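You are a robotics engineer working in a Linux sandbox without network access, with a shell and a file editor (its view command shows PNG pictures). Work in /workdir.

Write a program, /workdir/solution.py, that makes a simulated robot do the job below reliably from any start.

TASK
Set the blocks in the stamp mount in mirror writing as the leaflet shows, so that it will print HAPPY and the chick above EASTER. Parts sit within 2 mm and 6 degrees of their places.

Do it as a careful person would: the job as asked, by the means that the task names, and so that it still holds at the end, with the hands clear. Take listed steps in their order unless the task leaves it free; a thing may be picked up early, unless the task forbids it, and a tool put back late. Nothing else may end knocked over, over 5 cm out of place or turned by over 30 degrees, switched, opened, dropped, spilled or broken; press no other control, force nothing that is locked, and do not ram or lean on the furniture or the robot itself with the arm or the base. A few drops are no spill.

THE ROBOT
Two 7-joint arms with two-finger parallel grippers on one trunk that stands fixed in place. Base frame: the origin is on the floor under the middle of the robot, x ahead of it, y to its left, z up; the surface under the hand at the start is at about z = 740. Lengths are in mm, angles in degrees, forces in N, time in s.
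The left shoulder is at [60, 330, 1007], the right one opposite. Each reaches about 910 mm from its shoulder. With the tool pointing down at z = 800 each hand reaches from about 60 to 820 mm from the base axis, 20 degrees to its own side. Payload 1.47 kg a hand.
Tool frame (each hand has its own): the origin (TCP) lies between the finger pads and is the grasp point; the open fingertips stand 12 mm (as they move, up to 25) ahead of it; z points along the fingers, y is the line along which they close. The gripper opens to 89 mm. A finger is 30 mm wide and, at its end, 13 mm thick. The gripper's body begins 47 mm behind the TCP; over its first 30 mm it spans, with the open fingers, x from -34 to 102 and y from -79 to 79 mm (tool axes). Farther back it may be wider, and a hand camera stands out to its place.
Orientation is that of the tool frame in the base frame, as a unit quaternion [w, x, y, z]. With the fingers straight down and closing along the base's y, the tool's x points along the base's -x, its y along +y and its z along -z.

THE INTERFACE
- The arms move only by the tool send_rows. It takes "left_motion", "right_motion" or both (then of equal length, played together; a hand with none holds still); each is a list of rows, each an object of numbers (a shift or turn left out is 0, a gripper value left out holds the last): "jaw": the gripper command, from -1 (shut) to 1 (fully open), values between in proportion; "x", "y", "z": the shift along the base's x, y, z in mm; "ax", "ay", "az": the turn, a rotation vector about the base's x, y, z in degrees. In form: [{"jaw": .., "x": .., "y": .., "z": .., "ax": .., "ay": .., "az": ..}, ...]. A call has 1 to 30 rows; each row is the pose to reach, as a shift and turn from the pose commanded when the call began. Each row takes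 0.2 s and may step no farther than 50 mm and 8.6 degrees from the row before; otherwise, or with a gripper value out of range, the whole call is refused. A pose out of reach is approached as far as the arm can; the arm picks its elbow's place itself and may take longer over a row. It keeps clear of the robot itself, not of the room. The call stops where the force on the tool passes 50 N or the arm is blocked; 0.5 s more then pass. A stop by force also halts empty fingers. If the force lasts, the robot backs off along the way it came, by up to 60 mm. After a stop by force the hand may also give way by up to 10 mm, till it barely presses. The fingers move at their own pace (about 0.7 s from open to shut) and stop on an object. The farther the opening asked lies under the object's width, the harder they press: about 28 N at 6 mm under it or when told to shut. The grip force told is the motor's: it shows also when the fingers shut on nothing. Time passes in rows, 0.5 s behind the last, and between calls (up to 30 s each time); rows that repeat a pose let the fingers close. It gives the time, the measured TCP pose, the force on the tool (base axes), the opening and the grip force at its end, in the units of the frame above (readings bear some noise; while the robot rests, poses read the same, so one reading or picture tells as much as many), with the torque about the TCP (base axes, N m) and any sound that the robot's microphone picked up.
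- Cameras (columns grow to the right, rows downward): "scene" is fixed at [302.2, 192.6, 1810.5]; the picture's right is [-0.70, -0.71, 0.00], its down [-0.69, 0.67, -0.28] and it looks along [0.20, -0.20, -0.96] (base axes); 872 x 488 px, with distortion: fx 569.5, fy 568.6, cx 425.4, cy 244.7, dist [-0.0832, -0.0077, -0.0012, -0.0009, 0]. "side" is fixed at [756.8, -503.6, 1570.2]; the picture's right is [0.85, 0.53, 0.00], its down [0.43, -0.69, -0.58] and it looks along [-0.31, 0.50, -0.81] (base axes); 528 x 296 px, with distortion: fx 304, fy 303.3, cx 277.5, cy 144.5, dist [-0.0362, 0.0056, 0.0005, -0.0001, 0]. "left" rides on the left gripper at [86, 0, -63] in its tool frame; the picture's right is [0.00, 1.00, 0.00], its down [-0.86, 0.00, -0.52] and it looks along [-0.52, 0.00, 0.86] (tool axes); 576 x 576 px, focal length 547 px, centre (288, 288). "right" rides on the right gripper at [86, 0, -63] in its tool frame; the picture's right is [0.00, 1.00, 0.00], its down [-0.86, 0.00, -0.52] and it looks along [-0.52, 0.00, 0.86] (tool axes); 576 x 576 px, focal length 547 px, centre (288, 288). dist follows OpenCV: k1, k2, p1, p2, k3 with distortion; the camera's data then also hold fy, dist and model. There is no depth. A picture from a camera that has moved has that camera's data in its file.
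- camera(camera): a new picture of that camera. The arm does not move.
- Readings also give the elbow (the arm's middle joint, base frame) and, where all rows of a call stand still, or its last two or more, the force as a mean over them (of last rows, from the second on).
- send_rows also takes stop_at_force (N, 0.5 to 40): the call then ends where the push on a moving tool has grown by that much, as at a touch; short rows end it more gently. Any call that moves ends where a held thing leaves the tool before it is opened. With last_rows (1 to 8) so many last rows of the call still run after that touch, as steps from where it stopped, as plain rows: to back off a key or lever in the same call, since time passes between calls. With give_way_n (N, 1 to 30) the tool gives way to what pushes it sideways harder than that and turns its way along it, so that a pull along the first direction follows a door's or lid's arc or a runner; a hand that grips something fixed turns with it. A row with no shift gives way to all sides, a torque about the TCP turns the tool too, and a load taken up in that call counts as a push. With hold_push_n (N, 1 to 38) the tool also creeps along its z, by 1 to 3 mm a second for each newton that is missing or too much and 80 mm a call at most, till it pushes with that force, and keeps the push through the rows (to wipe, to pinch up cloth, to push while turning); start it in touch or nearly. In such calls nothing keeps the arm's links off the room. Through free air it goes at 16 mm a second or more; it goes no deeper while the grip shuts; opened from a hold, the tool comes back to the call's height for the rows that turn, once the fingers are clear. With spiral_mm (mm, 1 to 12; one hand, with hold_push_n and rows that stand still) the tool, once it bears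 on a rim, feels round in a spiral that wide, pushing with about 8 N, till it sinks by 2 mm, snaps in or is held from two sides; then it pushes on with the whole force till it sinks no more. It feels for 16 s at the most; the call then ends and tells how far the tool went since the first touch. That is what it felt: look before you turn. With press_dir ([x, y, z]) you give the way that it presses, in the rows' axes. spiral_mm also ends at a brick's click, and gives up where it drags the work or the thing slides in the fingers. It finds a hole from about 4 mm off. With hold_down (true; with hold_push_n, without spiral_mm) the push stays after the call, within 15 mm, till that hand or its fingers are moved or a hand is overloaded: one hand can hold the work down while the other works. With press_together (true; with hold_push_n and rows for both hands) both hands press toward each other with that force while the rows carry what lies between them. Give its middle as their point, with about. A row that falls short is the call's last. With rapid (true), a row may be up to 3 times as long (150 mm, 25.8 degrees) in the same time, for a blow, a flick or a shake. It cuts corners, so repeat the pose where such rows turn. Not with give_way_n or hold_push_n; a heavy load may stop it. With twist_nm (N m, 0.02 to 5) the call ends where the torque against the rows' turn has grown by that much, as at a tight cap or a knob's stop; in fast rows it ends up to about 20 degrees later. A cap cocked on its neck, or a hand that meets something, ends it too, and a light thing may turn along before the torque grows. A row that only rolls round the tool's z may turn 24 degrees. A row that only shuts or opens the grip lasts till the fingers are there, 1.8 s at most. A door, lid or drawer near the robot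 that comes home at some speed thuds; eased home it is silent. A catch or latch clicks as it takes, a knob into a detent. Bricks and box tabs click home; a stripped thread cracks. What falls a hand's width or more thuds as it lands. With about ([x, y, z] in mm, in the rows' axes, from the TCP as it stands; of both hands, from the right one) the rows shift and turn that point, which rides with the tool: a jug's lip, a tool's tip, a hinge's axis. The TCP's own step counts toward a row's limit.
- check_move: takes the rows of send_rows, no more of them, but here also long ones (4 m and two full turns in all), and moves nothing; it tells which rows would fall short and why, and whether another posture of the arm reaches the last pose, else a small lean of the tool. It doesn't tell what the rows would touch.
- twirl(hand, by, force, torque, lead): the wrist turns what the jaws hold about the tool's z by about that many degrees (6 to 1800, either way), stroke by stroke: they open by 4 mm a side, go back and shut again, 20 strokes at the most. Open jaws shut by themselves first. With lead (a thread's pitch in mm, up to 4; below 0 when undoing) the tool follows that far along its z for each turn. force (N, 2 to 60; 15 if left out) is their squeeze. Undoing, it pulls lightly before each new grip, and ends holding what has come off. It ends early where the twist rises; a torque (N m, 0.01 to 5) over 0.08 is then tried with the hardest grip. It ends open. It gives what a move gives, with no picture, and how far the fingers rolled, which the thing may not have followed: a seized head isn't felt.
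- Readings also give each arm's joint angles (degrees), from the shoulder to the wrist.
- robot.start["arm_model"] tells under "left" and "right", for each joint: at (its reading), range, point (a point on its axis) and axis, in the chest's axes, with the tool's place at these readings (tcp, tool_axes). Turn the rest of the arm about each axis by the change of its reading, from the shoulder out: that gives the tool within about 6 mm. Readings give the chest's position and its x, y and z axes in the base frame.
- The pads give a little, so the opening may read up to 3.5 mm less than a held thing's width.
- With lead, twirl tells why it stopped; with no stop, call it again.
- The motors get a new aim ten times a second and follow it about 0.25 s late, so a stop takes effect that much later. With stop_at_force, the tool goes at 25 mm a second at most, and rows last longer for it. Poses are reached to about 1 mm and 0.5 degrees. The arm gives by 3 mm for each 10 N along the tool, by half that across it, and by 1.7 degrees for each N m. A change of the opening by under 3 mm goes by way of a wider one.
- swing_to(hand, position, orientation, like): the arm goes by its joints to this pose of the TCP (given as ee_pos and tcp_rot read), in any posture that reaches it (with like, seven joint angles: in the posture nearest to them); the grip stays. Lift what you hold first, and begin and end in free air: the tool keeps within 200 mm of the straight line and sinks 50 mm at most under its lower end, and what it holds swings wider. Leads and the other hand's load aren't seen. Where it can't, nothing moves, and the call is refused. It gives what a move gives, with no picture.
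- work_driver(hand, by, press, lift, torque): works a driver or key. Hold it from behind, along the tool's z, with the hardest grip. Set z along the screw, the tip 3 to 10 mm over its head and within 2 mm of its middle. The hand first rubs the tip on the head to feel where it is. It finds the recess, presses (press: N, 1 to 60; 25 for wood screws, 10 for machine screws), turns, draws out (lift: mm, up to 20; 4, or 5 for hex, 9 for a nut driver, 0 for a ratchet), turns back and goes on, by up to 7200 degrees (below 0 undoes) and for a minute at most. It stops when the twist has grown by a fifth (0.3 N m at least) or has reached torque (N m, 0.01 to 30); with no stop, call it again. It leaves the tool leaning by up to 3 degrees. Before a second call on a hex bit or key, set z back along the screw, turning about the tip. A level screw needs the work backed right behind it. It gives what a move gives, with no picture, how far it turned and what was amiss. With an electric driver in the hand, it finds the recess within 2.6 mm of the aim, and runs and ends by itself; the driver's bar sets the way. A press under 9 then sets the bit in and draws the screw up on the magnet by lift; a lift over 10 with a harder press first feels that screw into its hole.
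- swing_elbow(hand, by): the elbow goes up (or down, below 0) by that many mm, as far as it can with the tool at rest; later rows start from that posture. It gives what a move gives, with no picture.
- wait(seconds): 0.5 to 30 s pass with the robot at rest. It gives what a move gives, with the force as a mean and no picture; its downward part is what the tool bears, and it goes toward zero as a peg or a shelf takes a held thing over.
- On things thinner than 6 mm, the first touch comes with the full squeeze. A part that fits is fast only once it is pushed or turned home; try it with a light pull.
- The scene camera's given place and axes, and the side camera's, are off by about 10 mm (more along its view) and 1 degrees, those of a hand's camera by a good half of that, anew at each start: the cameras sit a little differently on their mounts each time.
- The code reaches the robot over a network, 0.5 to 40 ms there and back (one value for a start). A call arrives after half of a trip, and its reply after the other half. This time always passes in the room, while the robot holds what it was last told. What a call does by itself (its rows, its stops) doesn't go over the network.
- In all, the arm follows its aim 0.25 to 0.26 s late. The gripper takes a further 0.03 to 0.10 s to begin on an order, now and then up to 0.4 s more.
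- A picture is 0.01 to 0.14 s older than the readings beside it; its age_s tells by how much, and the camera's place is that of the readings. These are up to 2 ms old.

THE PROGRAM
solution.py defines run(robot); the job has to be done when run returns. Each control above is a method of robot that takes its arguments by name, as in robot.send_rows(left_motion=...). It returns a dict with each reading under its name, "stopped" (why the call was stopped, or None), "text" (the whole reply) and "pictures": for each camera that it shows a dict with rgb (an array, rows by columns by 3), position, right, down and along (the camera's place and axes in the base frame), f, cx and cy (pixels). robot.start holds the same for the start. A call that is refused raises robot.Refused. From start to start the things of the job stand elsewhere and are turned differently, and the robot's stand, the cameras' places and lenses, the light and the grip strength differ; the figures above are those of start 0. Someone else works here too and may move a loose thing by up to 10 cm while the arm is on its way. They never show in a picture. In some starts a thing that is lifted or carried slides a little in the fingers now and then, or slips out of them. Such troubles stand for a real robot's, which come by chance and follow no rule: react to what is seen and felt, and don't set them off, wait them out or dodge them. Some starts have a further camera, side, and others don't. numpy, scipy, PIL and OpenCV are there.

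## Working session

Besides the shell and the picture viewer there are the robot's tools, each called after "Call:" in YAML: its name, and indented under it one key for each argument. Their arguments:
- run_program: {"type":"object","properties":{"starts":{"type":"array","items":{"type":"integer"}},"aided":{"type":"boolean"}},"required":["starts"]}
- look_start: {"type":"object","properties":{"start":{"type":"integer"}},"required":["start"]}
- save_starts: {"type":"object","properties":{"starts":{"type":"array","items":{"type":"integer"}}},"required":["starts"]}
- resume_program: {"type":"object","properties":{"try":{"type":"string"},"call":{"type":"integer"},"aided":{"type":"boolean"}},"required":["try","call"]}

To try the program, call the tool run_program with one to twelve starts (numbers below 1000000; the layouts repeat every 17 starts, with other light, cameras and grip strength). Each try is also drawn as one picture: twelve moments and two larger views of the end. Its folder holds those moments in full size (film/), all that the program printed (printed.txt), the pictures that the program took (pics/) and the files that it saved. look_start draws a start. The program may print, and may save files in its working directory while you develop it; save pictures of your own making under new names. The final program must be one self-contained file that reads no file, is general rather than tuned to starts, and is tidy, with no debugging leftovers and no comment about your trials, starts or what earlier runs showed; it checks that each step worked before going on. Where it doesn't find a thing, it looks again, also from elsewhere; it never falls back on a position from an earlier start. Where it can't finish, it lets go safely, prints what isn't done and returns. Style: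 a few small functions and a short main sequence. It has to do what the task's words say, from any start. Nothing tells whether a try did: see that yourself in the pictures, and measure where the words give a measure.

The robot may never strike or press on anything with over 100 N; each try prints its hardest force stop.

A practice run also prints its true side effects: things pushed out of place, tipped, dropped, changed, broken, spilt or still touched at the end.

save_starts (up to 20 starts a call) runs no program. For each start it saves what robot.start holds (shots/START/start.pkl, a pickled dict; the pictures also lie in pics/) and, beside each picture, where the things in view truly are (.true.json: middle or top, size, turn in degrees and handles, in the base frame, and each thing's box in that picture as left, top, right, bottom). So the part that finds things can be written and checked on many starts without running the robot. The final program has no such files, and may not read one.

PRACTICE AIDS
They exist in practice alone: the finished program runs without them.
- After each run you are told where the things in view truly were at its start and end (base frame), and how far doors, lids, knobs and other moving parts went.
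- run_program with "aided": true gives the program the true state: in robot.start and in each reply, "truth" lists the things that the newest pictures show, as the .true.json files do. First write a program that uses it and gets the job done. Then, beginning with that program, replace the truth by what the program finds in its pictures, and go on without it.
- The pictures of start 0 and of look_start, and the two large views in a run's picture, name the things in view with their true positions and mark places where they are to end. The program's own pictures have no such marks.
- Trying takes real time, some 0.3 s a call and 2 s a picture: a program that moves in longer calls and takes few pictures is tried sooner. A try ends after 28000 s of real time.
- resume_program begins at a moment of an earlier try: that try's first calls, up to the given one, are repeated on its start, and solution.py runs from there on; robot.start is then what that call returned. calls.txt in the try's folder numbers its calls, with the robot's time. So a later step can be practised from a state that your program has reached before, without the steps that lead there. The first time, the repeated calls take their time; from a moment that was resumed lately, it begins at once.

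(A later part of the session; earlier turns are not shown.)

```bash
cd /workdir && cat src/b_vision.py
```

```text
# ---------------------------------------------------------------- pictures and outlines

class View:
    """A hand camera's picture and the pose from which it was taken."""

    def __init__(self, picture, tcp, gap, error):
        axes = np.array([picture[k] for k in ("right", "down", "along")]).T
        self.tool = make_pose(axes @ CAMERA_AXES.T, tcp)
        self.hand = [(self.tool @ pose, half) for pose, half in hand_boxes(gap)]
        self.rgb = cv2.GaussianBlur(picture["rgb"].astype(np.float32), (0, 0), 0.6)
        self.centre = np.array([picture["cx"], picture["cy"]]) - 0.5
        self.given_f = picture["f"]
        self.correct(error)

    def correct(self, error):
        """Allow for the camera's shift, turn and focal length error (per cent)."""
        self.pose = self.tool @ make_pose(CAMERA_AXES, CAMERA_AT) @ nudge(error)
        self.place = self.pose[:3, 3]
        self.f = self.given_f * (1 + error[6] / 100)

    def project(self, points):
        local = (points - self.place) @ self.pose[:3, :3]
        return self.f * local[..., :2] / np.maximum(local[..., 2:], 1.0) + self.centre

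    def rays(self, pixels):
        local = np.c_[(pixels - self.centre) / self.f, np.ones(len(pixels))]
        return local @ self.pose[:3, :3].T

    def on_level(self, pixels, z):
        rays = self.rays(pixels)
        return self.place + rays * (z - self.place[2]) / np.minimum(rays[:, 2:], -0.05)

    def holds(self, pixels, margin):
        size = np.array(self.rgb.shape[1::-1])
        return np.all((pixels > margin) & (pixels < size - 1 - margin), axis=-1)

    def sees(self, points, boxes):
        """Which points are not hidden behind any of the boxes."""
        free = np.ones(len(points), bool)
        for pose, half in boxes:
            eye, ends = apply(inverse(pose), self.place), apply(inverse(pose), points)
            a, b = ((side * half - eye) / (ends - eye + 1e-9) for side in (-1, 1))
            enters, leaves = np.minimum(a, b).max(axis=1), np.maximum(a, b).min(axis=1)
            free &= (enters > leaves) | (enters < 0) | (enters > 1)
        return free

    def colours(self, pixels):
        table = pixels.reshape(len(pixels), -1, 2).astype(np.float32)
        found = cv2.remap(self.rgb, table, None, cv2.INTER_LINEAR, borderMode=cv2.BORDER_REPLICATE)
        return found.reshape(*pixels.shape[:-1], 3)


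ANY_CHANGE, BRIGHTER, WHITER, LESS_WHITE = range(4)


def rectangle(middle, half, step, kind):
    """Outline rows: a point, the way along the edge, the way out, and what changes on the way out."""
    rows = []
    for axis, side in itertools.product((0, 1), (-1, 1)):
        out, along = side * np.eye(3)[axis], np.eye(3)[1 - axis]
        reach = half[1 - axis] - 1.5
        for t in np.linspace(-reach, reach, int(2 * reach / step) + 2):
            rows.append(np.r_[middle + out * half[axis] + along * t, along, out, kind])
    return np.array(rows)


def find_edges(view, pose, outline, span):
    """The picture's edges within span pixels of an outline: model points, pixels, normals."""
    points = apply(pose, outline[:, :3])
    at = view.project(points)
    along = unit(view.project(points + outline[:, 3:6] @ pose[:3, :3].T * 0.1) - at)
    out = view.project(points + outline[:, 6:9] @ pose[:3, :3].T * 0.1) - at
    normals = along[:, ::-1] * [1, -1]
    normals *= np.where(np.sum(normals * out, axis=1) < 0, -1, 1)[:, None]
    steps = np.arange(-span - 1, span + 1.01, 0.5)
    line = at[:, None] + normals[:, None] * steps[:, None]
    profile = sum(view.colours(line + along[:, None] * t) for t in (-1, 0, 1)) / 3
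    change = profile[:, 2:] - profile[:, :-2]
    whiteness = 1.5 * profile.min(axis=2) - profile.max(axis=2)
    whitening = whiteness[:, 2:] - whiteness[:, :-2]
    kinds = [np.linalg.norm(change, axis=2) / 1.7, change[..., 1:].mean(axis=2), whitening, -whitening]
    strength, steps = np.choose(outline[:, 9:].astype(int), kinds), steps[1:-1]
    peak = (strength[:, 1:-1] >= strength[:, :-2]) & (strength[:, 1:-1] > strength[:, 2:])
    rank = strength[:, 1:-1] * peak / (1 + (steps[1:-1] / span) ** 2)
    best, rows = rank.argmax(axis=1) + 1, np.arange(len(at))
    before, top, after = (strength[rows, best + k] for k in (-1, 0, 1))
    offset = steps[best] + 0.25 * (after - before) / np.maximum(2 * top - before - after, 1e-6)
    good = (rank.max(axis=1) > 2.0) & view.holds(at, 4)
    return outline[good, :3], (at + normals * offset[:, None])[good], normals[good]


def edge_errors(view, pose, edges):
    points, pixels, normals = edges
    return np.sum((view.project(apply(pose, points)) - pixels) * normals, axis=1)


def fit_pose(view, pose, outline, spans, spread):
    """Move a pose till its outline lies on the picture's edges. The spread says how far each of
    its six freedoms is expected to be off. Gives the pose and the share of edges that agree."""
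    six, spread = np.zeros(6), np.asarray(spread, float)
    for span in spans:
        now = pose @ nudge(six)
        edges = find_edges(view, now, outline(view, now), span)
        for _ in range(4):
            errors = edge_errors(view, pose @ nudge(six), edges)
            slope = np.stack([edge_errors(view, pose @ nudge(six + d), edges) - errors
                              for d in 0.01 * np.eye(6)], axis=1) / 0.01
            weighted = slope.T / (1 + (errors / (0.25 * span)) ** 2)
            six = six - np.linalg.solve(weighted @ slope + np.diag(spread ** -2),
                                        weighted @ errors + six / spread ** 2)
    pose = pose @ nudge(six)
    rows = outline(view, pose)
    visible = view.holds(view.project(apply(pose, rows[:, :3])), 4).sum()
    return pose, np.sum(abs(edge_errors(view, pose, edges)) < 1.0) / max(visible, 20)


# ---------------------------------------------------------------- finding the blocks

def draw_face(letter, scale=20):
    """The face of a block, true where it is red; rows run against y."""
    def pixels(points):
        return np.round((np.array(points) * [1, -1] + [10, 13]) * scale - 0.5).astype(np.int32)

    face = np.zeros((26 * scale, 20 * scale), np.uint8)
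    cv2.polylines(face, [pixels(s) for s in STROKES[letter]], False, 1, int(2 * STROKE_RADIUS * scale))
    if letter == "*":
        for middle, half in CHICK_OVALS:
            size = [int(h * scale) for h in half]
            cv2.ellipse(face, pixels(middle).tolist(), size, 0, 0, 360, 1, -1)
        cv2.fillPoly(face, [pixels(t) for t in CHICK_TIPS], 1)
    return face


def letter_rods(letter, scale=20):
    """Outline rows along the cores of a letter's round strokes."""
    height = PLATE[2] + (0.7 if letter == "*" else 0.35)
    rows = []
    for contour in cv2.findContours(draw_face(letter), cv2.RETR_LIST, cv2.CHAIN_APPROX_NONE)[0]:
        line = ((contour[:, 0] + 0.5) / scale - [10, 13]) * [1, -1]
        ahead, behind = unit(np.roll(line, -12, 0) - line), unit(line - np.roll(line, 12, 0))
        for point, a, b in list(zip(line, ahead, behind))[::24]:
            if a @ b > 0.85:
                x, y = unit(a + b)
                rows.append([*point - STROKE_RADIUS * np.array([y, -x]), height, x, y, 0, y, -x, 0, WHITER])
    return np.array(rows)


def standardise(rows):
    rows = rows - rows.mean(axis=-1, keepdims=True)
    return rows / (np.linalg.norm(rows, axis=-1, keepdims=True) + 1e-6)


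def face_pattern(letter):
    small = cv2.resize(1.0 - draw_face(letter), (20, 26), interpolation=cv2.INTER_AREA)
    return standardise(cv2.GaussianBlur(small, (0, 0), 0.7)[1:-1, 1:-1].ravel())


LETTERS = list(STROKES)
PATTERNS = np.array([face_pattern(k) for k in LETTERS])
FACE_GRID = np.array([[x, y, PLATE[2] + 0.5] for y in np.arange(11.5, -12, -1)
                      for x in np.arange(-8.5, 9)])
FACE_CORNERS = PLATE * [[-1, 1, 1], [1, 1, 1], [1, -1, 1], [-1, -1, 1]]
LETTER_RODS = {k: letter_rods(k) for k in LETTERS}
PLATE_OUTLINE = rectangle(PLATE * [0, 0, 1], PLATE, 1.5, LESS_WHITE)
BODY_RODS = np.array([
    np.r_[sides * (BLOCK - ROUNDING) + t * (sides == 0), sides == 0, sides, ANY_CHANGE]
    for sides in map(np.array, itertools.product((-1, 0, 1), (-1, 0, 1), (-1, 0)))
    if np.count_nonzero(sides) == 2
    for t in np.linspace(-0.82, 0.82, 18) * BLOCK[sides == 0]])


def rod_outline(rods, eye, radius):
    """Rows on the cores of round edges, moved out to where the eye sees their outline."""
    out = unit(np.cross(rods[:, 3:6], rods[:, :3] - eye))
    out *= np.sign(np.sum(out * rods[:, 6:9], axis=1))[:, None]
    return np.c_[rods[:, :3] + radius * out, rods[:, 3:6], out, rods[:, 9]]


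def block_outline(letter, boxes=()):
    """What shows of a block: its letter, the face's rim, and its body where no box hides it."""
    def outline(view, pose):
        eye = apply(inverse(pose), view.place)
        facing = (BODY_RODS[:, 6:9] * eye - BLOCK) / np.linalg.norm(eye)
        body = BODY_RODS[(np.sum(facing > 0, axis=1) == 1) & (facing.max(axis=1) > 0.15)]
        body = body[view.sees(apply(pose, body[:, :3]), boxes)]
        plate = PLATE_OUTLINE.copy()
        plate[np.sum((eye - plate[:, :3]) * plate[:, 6:9], axis=1) > 0, 2] = BODY_TOP
        return np.r_[rod_outline(LETTER_RODS[letter], eye, STROKE_RADIUS - 0.05), plate,
                     rod_outline(body, eye, ROUNDING - 0.08)]
    return outline


def likeness(view, pose, letter):
    """How well the picture shows this letter, red on white, on a block at this pose."""
    colours = view.colours(view.project(apply(pose, FACE_GRID)))
    pattern = PATTERNS[LETTERS.index(letter)]
    ink, ground = (np.median(colours[part], axis=0) + 1 for part in (pattern < -0.04, pattern > 0.02))
    if ink[0] / ink[1] < 1.25 * ground[0] / ground[1]:
        return 0.0
    return standardise(colours[:, 1] / (colours[:, 0] + 20)) @ pattern


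def white_quads(view):
    """Four-cornered patches that are whiter than what surrounds them."""
    whiteness = np.log(view.rgb.min(axis=2) + 8)
    neutral = whiteness - np.log(view.rgb.max(axis=2) + 8)
    quads = []
    for image, levels in ((whiteness, np.arange(3.9, 5.55, 0.13)),
                          (neutral, np.arange(-0.45, -0.05, 0.07))):
        for level in levels:
            mask = (image > level).astype(np.uint8)
            for contour in cv2.findContours(mask, cv2.RETR_LIST, cv2.CHAIN_APPROX_SIMPLE)[0]:
                hull = cv2.convexHull(contour)
                area = cv2.contourArea(hull)
                if len(hull) < 4 or not 100 < area < 30000:
                    continue
                quad = cv2.approxPolyN(hull.astype(np.float32), 4).reshape(-1, 2)
                if len(quad) == 4 and area > 0.85 * cv2.contourArea(quad):
                    quad = quad + 0.5 * unit(quad - quad.mean(axis=0))
                    quads.append(quad if cv2.contourArea(quad, True) > 0 else quad[::-1])
    return quads


def read_quad(view, quad):
    """The likeliest letter in a patch: score, letter and the corners in the face's order."""
    best = (-1.0, None, None)
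    for k in range(4):
        corners = np.ascontiguousarray(np.roll(quad, k, axis=0), np.float32)
        warp = cv2.getPerspectiveTransform(FACE_CORNERS[:, :2].astype(np.float32), corners)
        colours = view.colours(cv2.perspectiveTransform(FACE_GRID[None, :, :2], warp)[0])
        scores = PATTERNS @ standardise(colours[:, 1] / (colours[:, 0] + 20))
        if scores.max() > best[0]:
            best = (scores.max(), LETTERS[scores.argmax()], corners)
    return best


def upright_guess(view, corners):
    """The pose of an upright block whose face has these corners in the picture."""
    flat = view.on_level(corners, view.place[2] - 1) - view.place
    across = flat[1] + flat[2] - flat[0] - flat[3]
    up = flat[0] + flat[1] - flat[2] - flat[3]
    height = 4 * np.sqrt(PLATE[0] * PLATE[1] / (abs(np.cross(across, up)[2]) + 1e-12))
    way = unit(across) + np.cross(unit(up), [0, 0, 1])
    return shift(*view.place + flat.mean(axis=0) * height) @ turn(z=heading(way)) @ shift(z=-PLATE[2])


def leaning_guesses(view, corners):
    """The two poses, leaning in any way, that give a face these corners in the picture."""
    lens = np.array([[view.f, 0, view.centre[0]], [0, view.f, view.centre[1]], [0, 0, 1]])
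    _, turns, places, _ = cv2.solvePnPGeneric(FACE_CORNERS * [1, 1, 0], corners.astype(float), lens,
                                              None, flags=cv2.SOLVEPNP_IPPE)
    return [view.pose @ nudge(np.r_[p.ravel(), np.degrees(t.ravel())]) @ shift(z=-PLATE[2])
            for t, p in zip(turns, places) if np.isfinite(t).all() and np.isfinite(p).all()]


def fit_block(view, outline, corners):
    """The support and the best pose for a face; a block counts as upright unless it clearly is not."""
    span = max(2.0, np.linalg.norm(corners[0] - corners[2]) / 20)
    spans = (span, span * 0.7, 1.5)
    pose, support = fit_pose(view, upright_guess(view, corners), outline, spans,
                             [20, 20, 20, 0.02, 0.02, 10])
    fits = [(support + 0.12, pose)]
    if support < 0.85:
        for guess in leaning_guesses(view, corners):
            pose, support = fit_pose(view, guess, outline, spans, [20, 20, 20, 10, 10, 10])
            fits.append((support, pose))
    return max(fits, key=lambda fit: fit[0])


def faces(view, pose, least):
    """Whether a block's face is inside the picture and seen from at least this angle over its plane."""
    return (unit(apply(inverse(pose), view.place) - PLATE * [0, 0, 1])[2] > np.sin(np.radians(least))
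            and view.holds(view.project(apply(pose, FACE_CORNERS)), 4).all())


def confirm_block(view, letter, corners, boxes):
    """The pose of a block whose face is thought to have these corners, if the picture bears it out."""
    outline = block_outline(letter, boxes)
    support, pose = fit_block(view, outline, corners)
    for _ in range(2):
        if 0.45 < support < 0.97 and likeness(view, pose, letter) > 0.75:
            again = fit_block(view, outline, view.project(apply(pose, FACE_CORNERS)))
            support, pose = max((support, pose), again, key=lambda fit: fit[0])
    real = support > 0.7 and likeness(view, pose, letter) > 0.75 and faces(view, pose, 20)
    print("      fit", letter, round(support, 2), pose[:3, 3], round(tilt(pose)), real) if VERBOSE else None  #D
    return pose if real and -15 < pose[2, 3] - TABLE_Z < 120 else None


def find_blocks(view, wanted, boxes):
    """Letter and pose of each block whose face shows; wanted(letter, pixel) leaves some out."""
    readings = sorted((read_quad(view, quad) for quad in white_quads(view)), key=lambda r: -r[0])
    found, tried = [], []
    for score, letter, corners in readings:
        middle, size = corners.mean(axis=0), np.linalg.norm(corners[0] - corners[2])
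        before = [read for read, at in tried if np.linalg.norm(middle - at) < 0.3 * size]
        if score < 0.55 or "done" in before or before.count(letter) >= 3 or len(before) >= 6:
            continue
        pose = confirm_block(view, letter, corners, boxes) if wanted(letter, middle) else None
        tried.append((letter if pose is None else "done", middle))
        if pose is not None:
            found.append((letter, pose))
    return found


def likest_pose(view, letter, pose, shifts, yaws):
    """Among small shifts and turns of a pose, the one at which the letter shows best, if it does."""
    guesses = [shift(x, y) @ pose @ turn(z=yaw) for x, y, yaw in itertools.product(shifts, shifts, yaws)]
    guess = max(guesses, key=lambda guess: likeness(view, guess, letter))
    return guess if likeness(view, guess, letter) > 0.6 else None


def track_block(view, letter, pose, boxes):
    """The pose of a block that is expected near this one, whatever lies behind it; or None."""
    guess = likest_pose(view, letter, pose, np.arange(-7.2, 7.3, 1.2), (-7, 0, 7))
    if guess is not None:
        return confirm_block(view, letter, view.project(apply(guess, FACE_CORNERS)), boxes)
    return None


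def shows_seated(view, letter, seat, boxes):
    """Whether the picture shows this letter on a block that sits level and at full depth."""
    guess = likest_pose(view, letter, seat, (-1.2, 0, 1.2), (0,)) if faces(view, seat, 30) else None
    if guess is None:
        return False
    pose, support = fit_pose(view, guess, block_outline(letter, boxes), (3, 2, 1.5), [1, 1, 0.1, 0.2, 0.2, 1])
    print("      seated", letter, round(support, 2), (pose - seat)[:3, 3], round(angle(pose, seat), 1), round(likeness(view, pose, letter), 2))  #D
    return (support > 0.65 and likeness(view, pose, letter) > 0.75
            and distance(pose, seat) < 2 and angle(pose, seat) < 5)


def fit_held_block(view, letter, hold):
    """The pose of the block between the fingers, in the tool's frame. Its depth and lean are
    better known from the grasp than from the picture, unless it has clearly slid."""
    outline, fits = block_outline(letter), []
    for lean in (0, -12, 12, -25, 25):
        guesses = [view.tool @ shift(x, 0, abs(x) / 2) @ shift(*hold[:3, 3]) @ turn(y=lean)
                   @ make_pose(hold[:3, :3], (0, 0, 0)) for x in np.arange(-9, 9.1, 0.75)]
        guess = max(guesses, key=lambda pose: likeness(view, pose, letter))
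        fits.append(fit_pose(view, guess, outline, (8, 5, 3, 2, 1.5), [4, 1, 4, 0.5, 6, 0.5]))
    pose, support = max(fits, key=lambda fit: fit[1])
    seen = inverse(view.tool) @ pose
    print("   free", seen[:3, 3], (seen - hold)[:3, 3], turn_between(hold, seen), round(support, 2))  #D
    if abs(seen[2, 3] - hold[2, 3]) < 1.6 and angle(seen, hold) < 3.5:
        way = seen[:3, 3] - CAMERA_AT
        guess = make_pose(hold[:3, :3], seen[:3, 3] + way * (hold[2, 3] - seen[2, 3]) / way[2])
        pose, _ = fit_pose(view, view.tool @ guess, outline, (4, 3), [2, 1, 0.01, 0.01, 0.01, 0.5])
    return inverse(view.tool) @ pose, support


# ---------------------------------------------------------------- finding a block by its colour

def grid(*axes):
    return np.stack(np.meshgrid(*axes, indexing="ij"), axis=-1)


def colour_votes(view, letter, points, obstacles):
    """1 where a point shows in this block's colour, -1 in another, 0 if hidden or on a face."""
    pixels, votes = view.project(points), np.zeros(len(points))
    seen = view.holds(pixels, 1)
    seen[seen] = view.sees(points[seen], obstacles + view.hand)
    columns, rows = np.round(pixels[seen]).astype(int).T
    hues = np.log((view.rgb[..., ::2] + 4) / (view.rgb[..., 1:2] + 4))
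    hues = hues[rows, columns] - np.median(hues[::4, ::4], axis=(0, 1))
    nearest = np.linalg.norm(hues[:, None] - list(HUES.values()), axis=2).argmin(axis=1)
    votes[seen] = np.array([1 if name == letter else 0 if name in ("white", "T") else -1
                            for name in HUES])[nearest]
    return votes, seen


def face_evidence(view, letter, pose, obstacles):
    """Above 0 if a picture shows the body's colour where this pose puts the face, below 0 if white."""
    points = apply(pose, FACE_GRID[::7] * [0.8, 0.8, 0.9])
    votes, seen = colour_votes(view, letter, points, obstacles)
    frontal = max(unit(view.place - points.mean(axis=0)) @ pose[:3, 2], 0)
    return frontal * np.sum((votes[seen] > 0) - 0.7) / len(points)


def occupancy(views, letter, places, obstacles):
    """For a grid of places, how likely each is to lie inside a block of this colour."""
    votes = np.array([colour_votes(view, letter, places.reshape(-1, 3), obstacles)[0] for view in views])
    share = (np.sum(votes > 0, axis=0) + 0.3) / (np.sum(votes != 0, axis=0) + 0.6)
    return share.reshape(places.shape[:-1]) ** 2


def fit_body(views, letter, middle, obstacles):
    """The pose near a point in which a block's body best fills what shows its colour, and how well."""
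    step, axis = 1.5, np.arange(-36, 36.1, 1.5)
    filled = gaussian_filter(occupancy(views, letter, middle + grid(axis, axis, axis), obstacles), 0.6)
    body = grid(*[np.linspace(-1, 1, 4)] * 3).reshape(-1, 3) * (BLOCK - [0.8, 0.8, 1.75])
    random = np.random.default_rng(0)
    turns, places = Rotation.from_quat(random.normal(size=(4000, 4))), random.normal(0, 4, (4000, 3))
    for spread in np.geomspace(1, 0.05, 12):
        points = np.einsum("nij,kj->ink", turns.as_matrix(), body) + places.T[:, :, None]
        scores = map_coordinates(filled, (points - axis[0]) / step, order=1).mean(axis=1)
        order = np.argsort(-scores)
        best = make_pose(turns[order[0]].as_matrix(), middle + places[order[0]]), scores[order[0]]
        parents = np.repeat(order[:200], 20)
        turns = Rotation.from_rotvec(random.normal(0, 0.15 * spread, (4000, 3))) * turns[parents]
        places = places[parents] + random.normal(0, 2.5 * spread, (4000, 3))
    return best


# ---------------------------------------------------------------- finding the mount

POCKET_OUTLINES = [rectangle(p, POCKET, 4, BRIGHTER) for p in POCKETS]
STRIPE_OUTLINE = rectangle(*STRIPE, 4, BRIGHTER)
MOUNT_OUTLINE = np.concatenate(POCKET_OUTLINES + [STRIPE_OUTLINE])
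RIM_OUTLINE = rectangle(MOUNT[0] * [1, 1, 0], MOUNT[1], 4, ANY_CHANGE)
RIM_OUTLINE = RIM_OUTLINE[np.any(abs(RIM_OUTLINE[:, :2]) < MOUNT[1][:2] - 12, axis=1)]


def stripe_guesses(view, z):
    """Poses of the mount that would explain a long red stripe in the picture."""
    redness = view.rgb[..., 0] / (view.rgb[..., 1] + 10)
    for level in (1.9, 1.55, 2.3):
        mask = (redness > level).astype(np.uint8)
        for contour in cv2.findContours(mask, cv2.RETR_LIST, cv2.CHAIN_APPROX_SIMPLE)[0]:
            flat = view.on_level(contour[:, 0], z)[:, :2].astype(np.float32)
            middle, size, way = cv2.minAreaRect(flat)
            if 150 < max(size) < 190 and 4 < min(size) < 14:
                for half_turn in (0, 180):
                    yaw = way + half_turn + (90 if size[0] > size[1] else 0)
                    guess = shift(*middle, z) @ turn(z=yaw) @ shift(*-STRIPE[0])
                    closer = (1 - 2 * STRIPE[1][1] / max(size)) * (view.place - [*middle, z])
                    yield shift(*closer) @ guess


def find_mount(view, outline):
    """The mount's pose, if its stripe and enough of the given outline show in the picture."""
    for guess in stripe_guesses(view, TABLE_Z - TABLE_LEVEL):
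        scale = view.f / np.linalg.norm(guess[:3, 3] - view.place)
        pose, support = fit_pose(view, guess, lambda *_: outline, (3 * scale, 1.5 * scale, 2, 1.5),
                                 [10, 10, 10, 0.3, 0.3, 3])
        if support > 0.6:
            return pose
    return None


def calibrate(sightings, outline):
    """The camera's error and the mount's pose that agree best with all (view, pose) sightings."""
    edges = [find_edges(view, pose, outline, 1.5) for view, pose in sightings]
    start = sightings[0][1]
    spread = np.array([8, 8, 8, 1, 1, 1, 0.5, 50, 50, 50, 2, 2, 5])

    def errors(guess):
        for view, _ in sightings:
            view.correct(guess[:7])
        pose = start @ nudge(guess[7:])
        return np.concatenate([edge_errors(view, pose, e) for (view, _), e in zip(sightings, edges)]
                              + [guess / spread])

    rough = least_squares(errors, np.zeros(13)).x
    best = least_squares(errors, rough, loss="soft_l1", f_scale=0.5)
    return best.x[:7], start @ nudge(best.x[7:]), np.median(abs(best.fun))


# ---------------------------------------------------------------- finding the leaflet

def paper_foot(view, mount):
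    """Points, in the mount's frame, where white paper first shows on the table beyond the board."""
    xs, ys = np.meshgrid(np.arange(150.0, 400, 2), np.arange(-500.0, 500, 5))
    grid = np.stack([xs, ys, np.full_like(xs, TABLE_LEVEL)], axis=-1)
    pixels = view.project(apply(mount, grid))
    colours = view.colours(pixels)
    wood = np.median(colours[:, :20, 2] / (colours[:, :20, 0] + 1))
    white = (colours[..., 2] > (wood + 0.2) * colours[..., 0]) & (colours.min(axis=2) > 75)
    inside = view.holds(pixels, 2)
    begins = inside[:, :-3] & ~white[:, :-3] & inside[:, 3:]
    begins &= white[:, 1:-2] & white[:, 2:-1] & white[:, 3:]
    rows = np.flatnonzero(begins.any(axis=1))
    return grid[rows, begins[rows].argmax(axis=1)]


def leaflet_box(points):
    """The leaning leaflet as a box in the mount's frame, from the longest line in its foot points."""
    best = (15, None)
    for yaw in np.arange(-30, 30.5, 1.0):
        local = apply(turn(z=-yaw), points)
        for x in np.unique(np.round(local[:, 0])):
            near = local[abs(local[:, 0] - x) < 2.5, 1]
            if len(near) > best[0]:
                low, high = np.percentile(near, [3, 97])
                best = (len(near), (yaw, x, (low + high) / 2, max((high - low) / 2 + 20, 215)))
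    if best[1] is None:
        return None
    yaw, x, y, half_width = best[1]
    pose = turn(z=yaw) @ shift(x, y, TABLE_LEVEL) @ turn(y=LEAFLET_LEAN) @ shift(40, 0, 150)
    return pose, np.array([40, half_width, 170])
```

```bash
cd /workdir && cat src/c_arm.py src/d_scene.py src/e_plan.py
```

```text
# ---------------------------------------------------------------- the arms

class Trouble(Exception):
    """A step did not work as planned; the scene has to be looked at again."""


def tool_down(yaw, lean=0.0):
    """Fingers down; at yaw 0 the camera is on the robot's side, and a lean raises it."""
    return turn(z=yaw) @ turn(y=180 + lean)


def tool_yaw(pose):
    return heading(pose[:3, 1]) - 90


def finger_length(gap):
    """How far the fingertips stand ahead of the TCP."""
    return np.interp(gap, [0, 18, 27, 36, 44, 67, 89], [24.3, 25.3, 25.1, 24.7, 23.8, 19.4, 12])


def hand_boxes(gap):
    """The gripper's body, the wrist, the camera, the fingers and their links: (pose, half sizes)."""
    tip = finger_length(gap)
    boxes = [([0, 0, -70], [34, 79, 28]), ([-10, 0, -175], [52, 55, 105]), ([86, 0, -66], [17, 15, 19])]
    for side in (-1, 1):
        boxes.append(([0, side * (gap / 2 + 6.5), tip - 19], [15, 6.5, 19]))
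        boxes.append(([0, side * (gap / 2 + 17), tip - 54], [15, 17, 16]))
    return [(shift(*middle), np.array(half, float)) for middle, half in boxes]


def clearance(pose, boxes, obstacles):
    """The least gap between boxes that ride on a pose and the obstacles; below 0 they overlap."""
    if not obstacles:
        return np.inf
    a, a_half = (np.array(part) for part in zip(*boxes))
    b, b_half = (np.array(part) for part in zip(*obstacles))
    seen = np.linalg.inv(pose @ a)[:, None] @ b
    axes, place = seen[..., :3, :3], seen[..., :3, 3]
    along_a = abs(place) - a_half[:, None] - np.einsum("abij,bj->abi", abs(axes), b_half)
    along_b = (abs(np.einsum("abi,abij->abj", place, axes)) - b_half
               - np.einsum("abij,ai->abj", abs(axes), a_half))
    return np.maximum(along_a.max(axis=2), along_b.max(axis=2)).min()


class Arm:
    def __init__(self, robot, side):
        self.robot, self.side = robot, side
        self.sign = 1 if side == "left" else -1
        self.shoulder = np.array(robot.start["chest position"]) + [60, 330 * self.sign, 0]
        self.camera_error = np.r_[np.zeros(6), 0.3]
        self.keep_off = []  # tall things that the hand must go round
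        self.failed = []  # poses at which a step went wrong
        self.load = None
        self.read(robot.start)
        self.aim = self.pose  # the commanded pose, about which the measured one scatters

    def read(self, reply):
        w, x, y, z = reply[f"{self.side}_tcp_rot"]
        axes = Rotation.from_quat([x, y, z, w]).as_matrix()
        self.pose = make_pose(axes, reply[f"{self.side}_ee_pos"])
        self.gap = reply[f"{self.side}_finger_gap"]
        self.joints = np.array(reply[f"{self.side}_joint angles"])
        self.reply = reply  #D

    def look(self):
        self.read(self.robot.wait(seconds=0.5))  # a move returns before the arm is quite at rest
        picture = self.robot.camera(camera=self.side)["pictures"][self.side]
        return View(picture, self.pose[:3, 3], self.gap, self.camera_error)

    def bearing(self, place):
        return heading(place - self.shoulder)

    def winding(self, pose):
        """The wrist's turn, 0 to 360; at either end the camera points at the shoulder."""
        return (tool_yaw(pose) - self.bearing(pose[:3, 3])) % 360

    def spare_reach(self, pose):
        along = pose[:3, 2]
        way = pose[:3, 3] - 247 * along - self.shoulder
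        return 649 - np.linalg.norm(way - 76 * unit(way - along * (way @ along)))

    def can_reach(self, pose):
        return self.spare_reach(pose) > 8 and 12 < self.winding(pose) < 348

    def within_reach(self, pose):
        """The pose, drawn towards the shoulder as far as the arm's length and tall things demand."""
        way, boxes = unit((self.shoulder - pose[:3, 3]) * [1, 1, 0]), hand_boxes(70)
        for _ in range(100):
            if self.spare_reach(pose) > 12 and clearance(pose, boxes, self.keep_off) > 6:
                break
            pose = shift(*3 * way) @ pose
        return pose

    def send(self, poses, gap=None, **options):
        """Play one row for each pose; gives the reason if the call was stopped."""
        steps = [np.r_[pose[:3, 3] - self.aim[:3, 3], turn_between(self.aim, pose)] for pose in poses]
        rows = [dict(zip(("x", "y", "z", "ax", "ay", "az"), map(float, step))) for step in steps]
        if gap is not None:
            rows[0]["jaw"] = float(np.clip(gap / 44.5 - 1, -1, 1))
        reply = self.robot.send_rows(**{f"{self.side}_motion": rows}, **options)
        self.read(reply)
        arrived = not reply["stopped"] and self.is_at(poses[-1], 4)
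        self.aim = between(poses[-1], self.pose, 0.3) if arrived else self.pose
        if self.load and self.gap < self.load.grasp.width - 5:
            letter, self.load = self.load.letter, None
            raise Trouble(f"{letter} slipped out of the fingers")
        return reply["stopped"]

    def is_at(self, pose, tolerance):
        return distance(self.pose, pose) < tolerance and angle(self.pose, pose) < tolerance / 2

    def open_to(self, gap):
        self.send([self.aim] * 3, gap)

    def path_to(self, target, pace):
        """Poses along the straight line to a target, turning the way that the wrist allows."""
        start = self.aim
        wound = self.winding(start)
        wound += 360 * np.round((180 + self.sign * self.joints[6] - wound) / 360)
        yaw = self.winding(target) - wound + self.bearing(target[:3, 3]) - self.bearing(start[:3, 3])
        unturned = make_pose((turn(z=-yaw) @ target)[:3, :3], target[:3, 3])
        count = int(max(distance(start, target) / pace, (abs(yaw) + angle(start, unturned)) / 7.5)) + 1
        path = [between(start, unturned, t) for t in np.arange(1, count + 1) / count]
        return [make_pose((turn(z=yaw * k / count) @ pose)[:3, :3], pose[:3, 3])
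                for k, pose in enumerate(path, 1)]

    def follow(self, path, gap=None):
        for first in range(0, len(path), 22):
            part = path[first:first + 22]
            stopped = self.send(part, gap)
            if stopped or not self.is_at(part[-1], 8):
                self.failed.append(path[-1])
                raise Trouble(f"the {self.side} hand did not get to its goal: {stopped or 'fell short'}")

    def move(self, target, gap=None):
        """Go straight to a pose through free air."""
        self.follow(self.path_to(target, 25), gap)

    def feel(self, target, force=4):
        """Go slowly towards a pose till something is touched; gives the way that is left."""
        self.send(self.path_to(target, max(4, distance(self.aim, target) / 20)), stop_at_force=force)
        return distance(self.pose, target)

    def rise(self, z):
        if self.pose[2, 3] < z - 4:
            self.move(self.within_reach(shift(z=z - self.aim[2, 3]) @ self.aim))

    def travel(self, target, z, gap=None):
        """Go to a pose without coming lower than z on the way there."""
        self.rise(z)
        above = shift(z=max(z - target[2, 3], 0)) @ target
        self.follow([self.within_reach(pose) for pose in self.path_to(above, 30)], gap)
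        if distance(self.aim, target) > 3:
            self.move(target)

    def park(self):
        """Go up and aside, and take the plain posture with the elbow up."""
        home = shift(310, 450 * self.sign, TABLE_Z + 240) @ tool_down(100 * self.sign)
        if distance(self.pose, home) > 10:
            wound = np.clip(180 + self.sign * self.joints[6], 30, 330)
            self.travel(shift(*home[:3, 3]) @ tool_down(wound + self.bearing(home[:3, 3])), TABLE_Z + 160)
            x, y, z, w = Rotation.from_matrix(home[:3, :3]).as_quat()
            like = [-self.sign * self.bearing(home[:3, 3]), -45, 0, 150, 0, 75,
                    self.sign * (self.winding(home) - 180)]
            with contextlib.suppress(self.robot.Refused):
                self.read(self.robot.swing_to(hand=self.side, position=home[:3, 3].tolist(),
                                              orientation=[w, x, y, z], like=list(map(float, like))))
                self.aim = self.pose


# ---------------------------------------------------------------- what is known of the scene

class Block:
    def __init__(self, letter, pose, reach):
        self.letter, self.pose, self.reach = letter, pose, reach  # reach: from how far it was seen


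def block_box(pose):
    return pose @ shift(z=0.7), BLOCK + [0, 0, 0.7]


def lying_flat(pose):
    """The nearest pose with a side of the block level, and its middle's height over the ground."""
    axis = np.argmax(abs(pose[2, :3]))
    up = pose[:3, axis] * np.sign(pose[2, axis])
    flat = turn(*np.degrees(np.arccos(min(up[2], 1))) * unit(np.cross(up, [0, 0, 1]))) @ pose
    return make_pose(flat[:3, :3], pose[:3, 3]), height_of(flat)


def height_of(pose):
    """How high over the ground the middle of a block lies that is turned like this."""
    box, half = block_box(pose)
    return abs(pose[2, :3]) @ half - (box - pose)[2, 3]


class Scene:
    def __init__(self):
        self.mount = None
        self.leaflet = None
        self.filled = set()  # pockets seen to hold their block
        self.loose = []  # the other blocks that have been seen
        self.lost_at = None  # where the latest block went missing

    def level(self, height):
        """The base z of a height in the mount's frame."""
        return self.mount[2, 3] + height

    def seats(self, k):
        """The poses in which a block sits rightly in pocket k."""
        seat = self.mount @ shift(*POCKETS[k]) @ shift(z=BLOCK[2] - POCKET[2])
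        return [seat @ turn(z=yaw) for yaw in ((-90, 90) if TEXT[k] in SAME_WHEN_TURNED else (-90,))]

    def known_blocks(self, but=None):
        return ([(block.letter, block.pose) for block in self.loose if block is not but]
                + [(TEXT[k], self.seats(k)[0]) for k in self.filled])

    def missing(self):
        """The letters of the blocks whose place is not known."""
        return list((Counter(TEXT) - Counter(letter for letter, _ in self.known_blocks())).elements())

    def block_boxes(self, but=None):
        return [block_box(pose) for _, pose in self.known_blocks(but)]

    def obstacles(self, but=None):
        ground = [(self.mount @ shift(*middle), half) for middle, half in (TABLE, BOARD, STOPS, MOUNT)]
        return ground + self.block_boxes(but) + ([self.leaflet] if self.leaflet else [])

    def on_leaflet(self, view, pixels):
        """Whether a pixel shows the leaflet, clear of any block that stands before it."""
        if self.leaflet is None:
            return False
        pose, half = self.leaflet
        local = apply(inverse(pose), view.on_level(pixels, self.level(TABLE_LEVEL + 38)))[0]
        return local[0] > -half[0] and abs(local[1]) < 1.6 * half[1]

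    def lies_on_mount(self, pose):
        place = apply(inverse(self.mount), pose[:3, 3])
        return np.all(abs(place - MOUNT[0])[:2] < MOUNT[1][:2] + 5)

    def ground_under(self, pose, height):
        """The base z on which a block, with its middle so high over the ground, most likely lies."""
        place = apply(inverse(self.mount), pose[:3, 3])
        if self.lies_on_mount(pose):
            levels = [0.0, -POCKET[2]]
        elif np.all(abs(place - BOARD[0])[:2] < BOARD[1][:2] - 12):
            levels = [BOARD_LEVEL]
        else:
            levels = [BOARD_LEVEL, TABLE_LEVEL]
        return min(map(self.level, levels), key=lambda z: abs(z + height - pose[2, 3]))

    def rest_on_ground(self, view, pose):
        """Slide a block that lies flat along the line of sight, onto the level that must bear it."""
        reach = np.linalg.norm(pose[:3, 3] - view.place)
        flat, height = lying_flat(pose)
        z = self.ground_under(pose, height) + height
        if angle(pose, flat) > reach / 40 or abs(z - pose[2, 3]) > (reach / 70) ** 2:
            return pose
        face = view.project(apply(pose, PLATE[None] * [0, 0, 1]))
        to_face = flat[:3, 2] * PLATE[2]
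        return make_pose(flat[:3, :3], view.on_level(face, z + to_face[2])[0] - to_face)

    def mount_boxes(self):
        """The mount and the blocks that are set in it."""
        return [(self.mount @ shift(*MOUNT[0]), MOUNT[1])] + [block_box(self.seats(k)[0]) for k in self.filled]

    def may_be_loose(self, view, letter, pixel):
        """Whether a letter read at a pixel is neither on the leaflet nor on a block that is set."""
        for k in self.filled:
            face = view.project(apply(self.seats(k)[0], FACE_CORNERS))
            if letter == TEXT[k] and np.linalg.norm(face.mean(axis=0) - pixel) < 0.25 * np.ptp(face, axis=0).max():
                return False
        return not self.on_leaflet(view, pixel[None])

    def observe_pockets(self, view):
        """Note the pockets that a close picture shows to be rightly filled."""
        for k in set(range(len(TEXT))) - self.filled:
            seat = self.seats(k)[0]
            if distance(seat, view.pose) < CLOSE and shows_seated(view, TEXT[k], seat, self.mount_boxes()):
                self.loose = [block for block in self.loose if distance(block.pose, seat) > 19]
                self.filled.add(k)

    def observe(self, view):
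        """Note the blocks in a picture; gives the loose ones among them."""
        self.observe_pockets(view)
        boxes, seen = self.mount_boxes(), []
        found = find_blocks(view, lambda letter, pixel: self.may_be_loose(view, letter, pixel), boxes)
        for block in self.loose:
            if (distance(block.pose, view.pose) < CLOSE and faces(view, block.pose, 25)
                    and all(distance(block.pose, other) > 15 for _, other in found)):
                pose = track_block(view, block.letter, block.pose, boxes)
                found += [] if pose is None else [(block.letter, pose)]
        for letter, pose in found:
            pose = self.rest_on_ground(view, pose)
            seen.append(self.note(Block(letter, pose, distance(pose, view.pose)), seen))
        return [block for block in seen if block in self.loose]

    def colour_spot(self, views, letter, middle, half):
        """The place, within a rectangle, that looks most like a lump of this block's colour."""
        xs, ys = (np.arange(m - h, m + h, 7.0) for m, h in zip(middle, half))
        places = grid(xs, ys, self.level(np.arange(-38.0, 42, 7)))
        filled = occupancy(views, letter, places, self.obstacles())
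        lump = uniform_filter(filled, 3) - uniform_filter(filled, (9, 9, 3))
        return places.reshape(-1, 3)[lump.argmax()]

    def observe_by_colour(self, views, letter, point):
        """Note a block near a point that hides its face: that is the side which never shows colour."""
        middle = self.colour_spot(views, letter, point, (140, 140))
        body, score = fit_body(views, letter, middle, self.obstacles())
        flat, height = lying_flat(body)
        if angle(body, flat) < 10 and abs(self.ground_under(body, height) + height - body[2, 3]) < 4:
            body = flat
        poses = [body @ turn(x=roll) @ shift(z=(BLOCK[2] - BODY_TOP) / 2) for roll in (0, 90, 180, 270)]
        shown = [sum(face_evidence(view, letter, pose, self.obstacles()) for view in views) for pose in poses]
        print("   by colour", letter, middle, body[:3, 3], round(score, 2), np.array(shown), [round(tilt(p)) for p in poses])  #D
        if score > 0.55:
            self.note(Block(letter, poses[np.argmin(shown)], CLOSE / 2))

    def note(self, block, fresh=()):
        """Put a sighting in the place of older ones, unless a much closer one agrees with it."""
        for old in [b for b in self.loose if distance(b.pose, block.pose) < 19]:
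            self.loose.remove(old)
            if (old.letter == block.letter and old.reach < 0.8 * block.reach
                    and distance(old.pose, block.pose) < 0.025 * block.reach):
                block = old
        self.loose.append(block)
        twins = [b for b in self.loose if b.letter == block.letter]
        if len(twins) + sum(TEXT[i] == block.letter for i in self.filled) > TEXT.count(block.letter):
            self.loose.remove(min(twins, key=lambda b: (b is block, b in fresh, distance(b.pose, block.pose))))
        return block

    def toppled(self, point):
        """The blocks near a point that lie over, whose pose one picture does not tell well."""
        return [block for block in self.loose
                if tilt(block.pose) > 40 and np.linalg.norm(block.pose[:3, 3] - point) < 140]

    def lose(self, block):
        self.loose = [b for b in self.loose if b is not block]
        self.lost_at = block.pose[:3, 3]

    def mount_outline(self):
        pockets = [outline for k, outline in enumerate(POCKET_OUTLINES) if k not in self.filled]
        return np.concatenate(pockets + [STRIPE_OUTLINE, RIM_OUTLINE])

    def fit_mount(self, view, held=()):
        """The mount's pose as a close picture shows it between the blocks and the fingers."""
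        boxes = [(pose, half + 2) for pose, half in [*held, *view.hand, *self.block_boxes()]]
        outline = self.mount_outline()
        outline = outline[view.sees(apply(self.mount, outline[:, :3]), boxes)]
        best = (None, 0.5)
        for x, y in sorted(itertools.product((0, -3, 3, -6, 6), repeat=2), key=np.linalg.norm):
            fit = fit_pose(view, self.mount @ shift(x, y), lambda *_: outline, (8, 4, 2, 1.5),
                           [2, 2, 0.01, 0.01, 0.01, 0.5])
            best = max(best, fit, key=lambda fit: fit[1])
            if best[1] > 0.8:
                break
        print("   mount", None if best[0] is None else (best[0] - self.mount)[:3, 3], round(best[1], 2), None if best[0] is None else turn_between(self.mount, best[0]))  #D
        return best[0]

    def move_mount(self, pose):
        """Take over a new place of the mount, if one was found, keeping its height."""
        if pose is None:
            return
        yaw = heading(pose[:3, 0]) - heading(self.mount[:3, 0])
        self.mount = make_pose((turn(z=yaw) @ self.mount)[:3, :3], [*pose[:2, 3], self.mount[2, 3]])


# ---------------------------------------------------------------- choosing grasps and places

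class Grasp:
    """A way to hold a block, from one of its sides; the fingertips stop short of its middle."""

    def __init__(self, side, lean, offset, short, play):
        self.width = 2 * abs(side[:3, 1] @ BLOCK)
        self.opening = self.width + 2 * play
        self.tool = (side @ turn(y=lean) @ shift(offset, 0, short) @ tool_down(0)
                     @ shift(z=-finger_length(self.width)))
        self.fits_mount = side[2, 2] > 0.5 and abs(side[1, 1]) > 0.5 and lean == 0
        self.cost = 0.15 * abs(offset) + 0.8 * (5 - play) + 0.5 * abs(short - 3) + 0.1 * abs(lean)
        # how the block can be set down with its face the most upward; it rocks onto a side from 15 degrees
        rests = [(turn(y=np.clip(lean + roll, -30, 45) - lean) @ side.T, turn(y=roll) @ side.T)
                 for roll in (0, -90, 90) if -45 <= lean + roll <= 60]
        self.release, self.rest = min(rests, key=lambda rest: round(tilt(rest[1])))
        self.detour = 12 + 0.2 * tilt(self.rest)


SIDES = [make_pose(axes, (0, 0, 0)) for axes in Rotation.create_group("O").as_matrix()]
GRASPS = sorted((Grasp(*choice) for choice in itertools.product(
    SIDES, (0, -15, 15, -30, 30, 45), (0, -3, 3, -6, 6, -9, 9), (3, 6, 0), (5, 3.5, 2.5))),
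    key=lambda grasp: grasp.cost)
Plan = namedtuple("Plan", "cost arm grasp seat")
Load = namedtuple("Load", "letter grasp hold")


def strain(arm, pose):
    """A cost that grows near the ends of the arm's reach and the wrist's turn, and where it failed."""
    if not arm.can_reach(pose):
        return np.inf
    return (0.1 * max(abs(arm.winding(pose) - 180) - 135, 0) + 0.1 * max(30 - arm.spare_reach(pose), 0)
            + 6 * sum(distance(pose, old) < 80 and angle(pose, old) < 20 for old in arm.failed))


def tightness(poses, gap, obstacles):
    """A cost that grows as the room round the hand gets scarce."""
    room = min(clearance(pose, hand_boxes(gap), obstacles) for pose in poses)
    return np.inf if room < 0.8 else 1.2 * max(4.5 - room, 0) ** 2


def plan_grasp(arms, scene, block, k, grasps=GRASPS):
    """The cheapest way to bring a block nearer to pocket k; with no seat, it is set down first."""
    best, obstacles = Plan(np.inf, None, None, None), scene.obstacles(but=block)
    for grasp in grasps:
        pose = block.pose @ grasp.tool
        if grasp.cost > best.cost:
            break
        if tilt(pose) < 130:
            continue
        for arm in arms:
            cost = grasp.cost + strain(arm, pose) + 0.002 * (500 - arm.sign * pose[1, 3])
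            options = [Plan(cost + grasp.detour, arm, grasp, None)]
            for seat in scene.seats(k) if grasp.fits_mount and k is not None else []:
                room = tightness([seat @ grasp.tool], grasp.width, obstacles)
                options.append(Plan(cost + strain(arm, seat @ grasp.tool) + 0.3 * room, arm, grasp, seat))
            plan = min(options, key=lambda plan: plan.cost)
            if plan.cost < best.cost:
                room = tightness([pose, pose @ shift(z=-30)], grasp.opening, obstacles)
                best = min(best, plan._replace(cost=plan.cost + room), key=lambda plan: plan.cost)
    return best


def free_spot(arms, arm, scene, k):
    """Where on the board this hand can set its block down, so that it is easily taken on to pocket k."""
    letter, grasp, _ = arm.load
    obstacles, choices = scene.obstacles(), []
    for x, y in itertools.product(range(-110, 161, 30), range(-360, 361, 30)):
        spot = scene.mount @ shift(x, y, BOARD_LEVEL + height_of(grasp.rest))
        room = clearance(spot @ shift(z=60), [(np.eye(4), np.array([1, 1, 60]))], obstacles[2:])
        for yaw in range(0, 360, 30) if room > 42 else []:
            pose = spot @ turn(z=yaw) @ grasp.release @ grasp.tool
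            choices.append((0.005 * distance(spot, arm.pose) + 0.1 * max(70 - room, 0) + strain(arm, pose)
                            + 0.003 * angle(arm.pose, pose), spot @ turn(z=yaw), pose))
    best, plain = (np.inf, None), [g for g in GRASPS if g.opening - g.width == 10 and g.cost < 5.5]
    for count, (cost, spot, pose) in enumerate(sorted(choices, key=lambda choice: choice[0])):
        if cost > best[0] or (count > 60 and best[1] is not None):
            break
        cost += tightness([pose], grasp.width + 10, obstacles)
        if cost < best[0]:
            cost += min(plan_grasp(arms, scene, Block(letter, spot @ grasp.rest, 0), k, plain).cost, 100)
            best = min(best, (cost, spot), key=lambda choice: choice[0])
    if best[1] is None:
        raise Trouble(f"there is no room to set {letter} down")
    return best[1]
```

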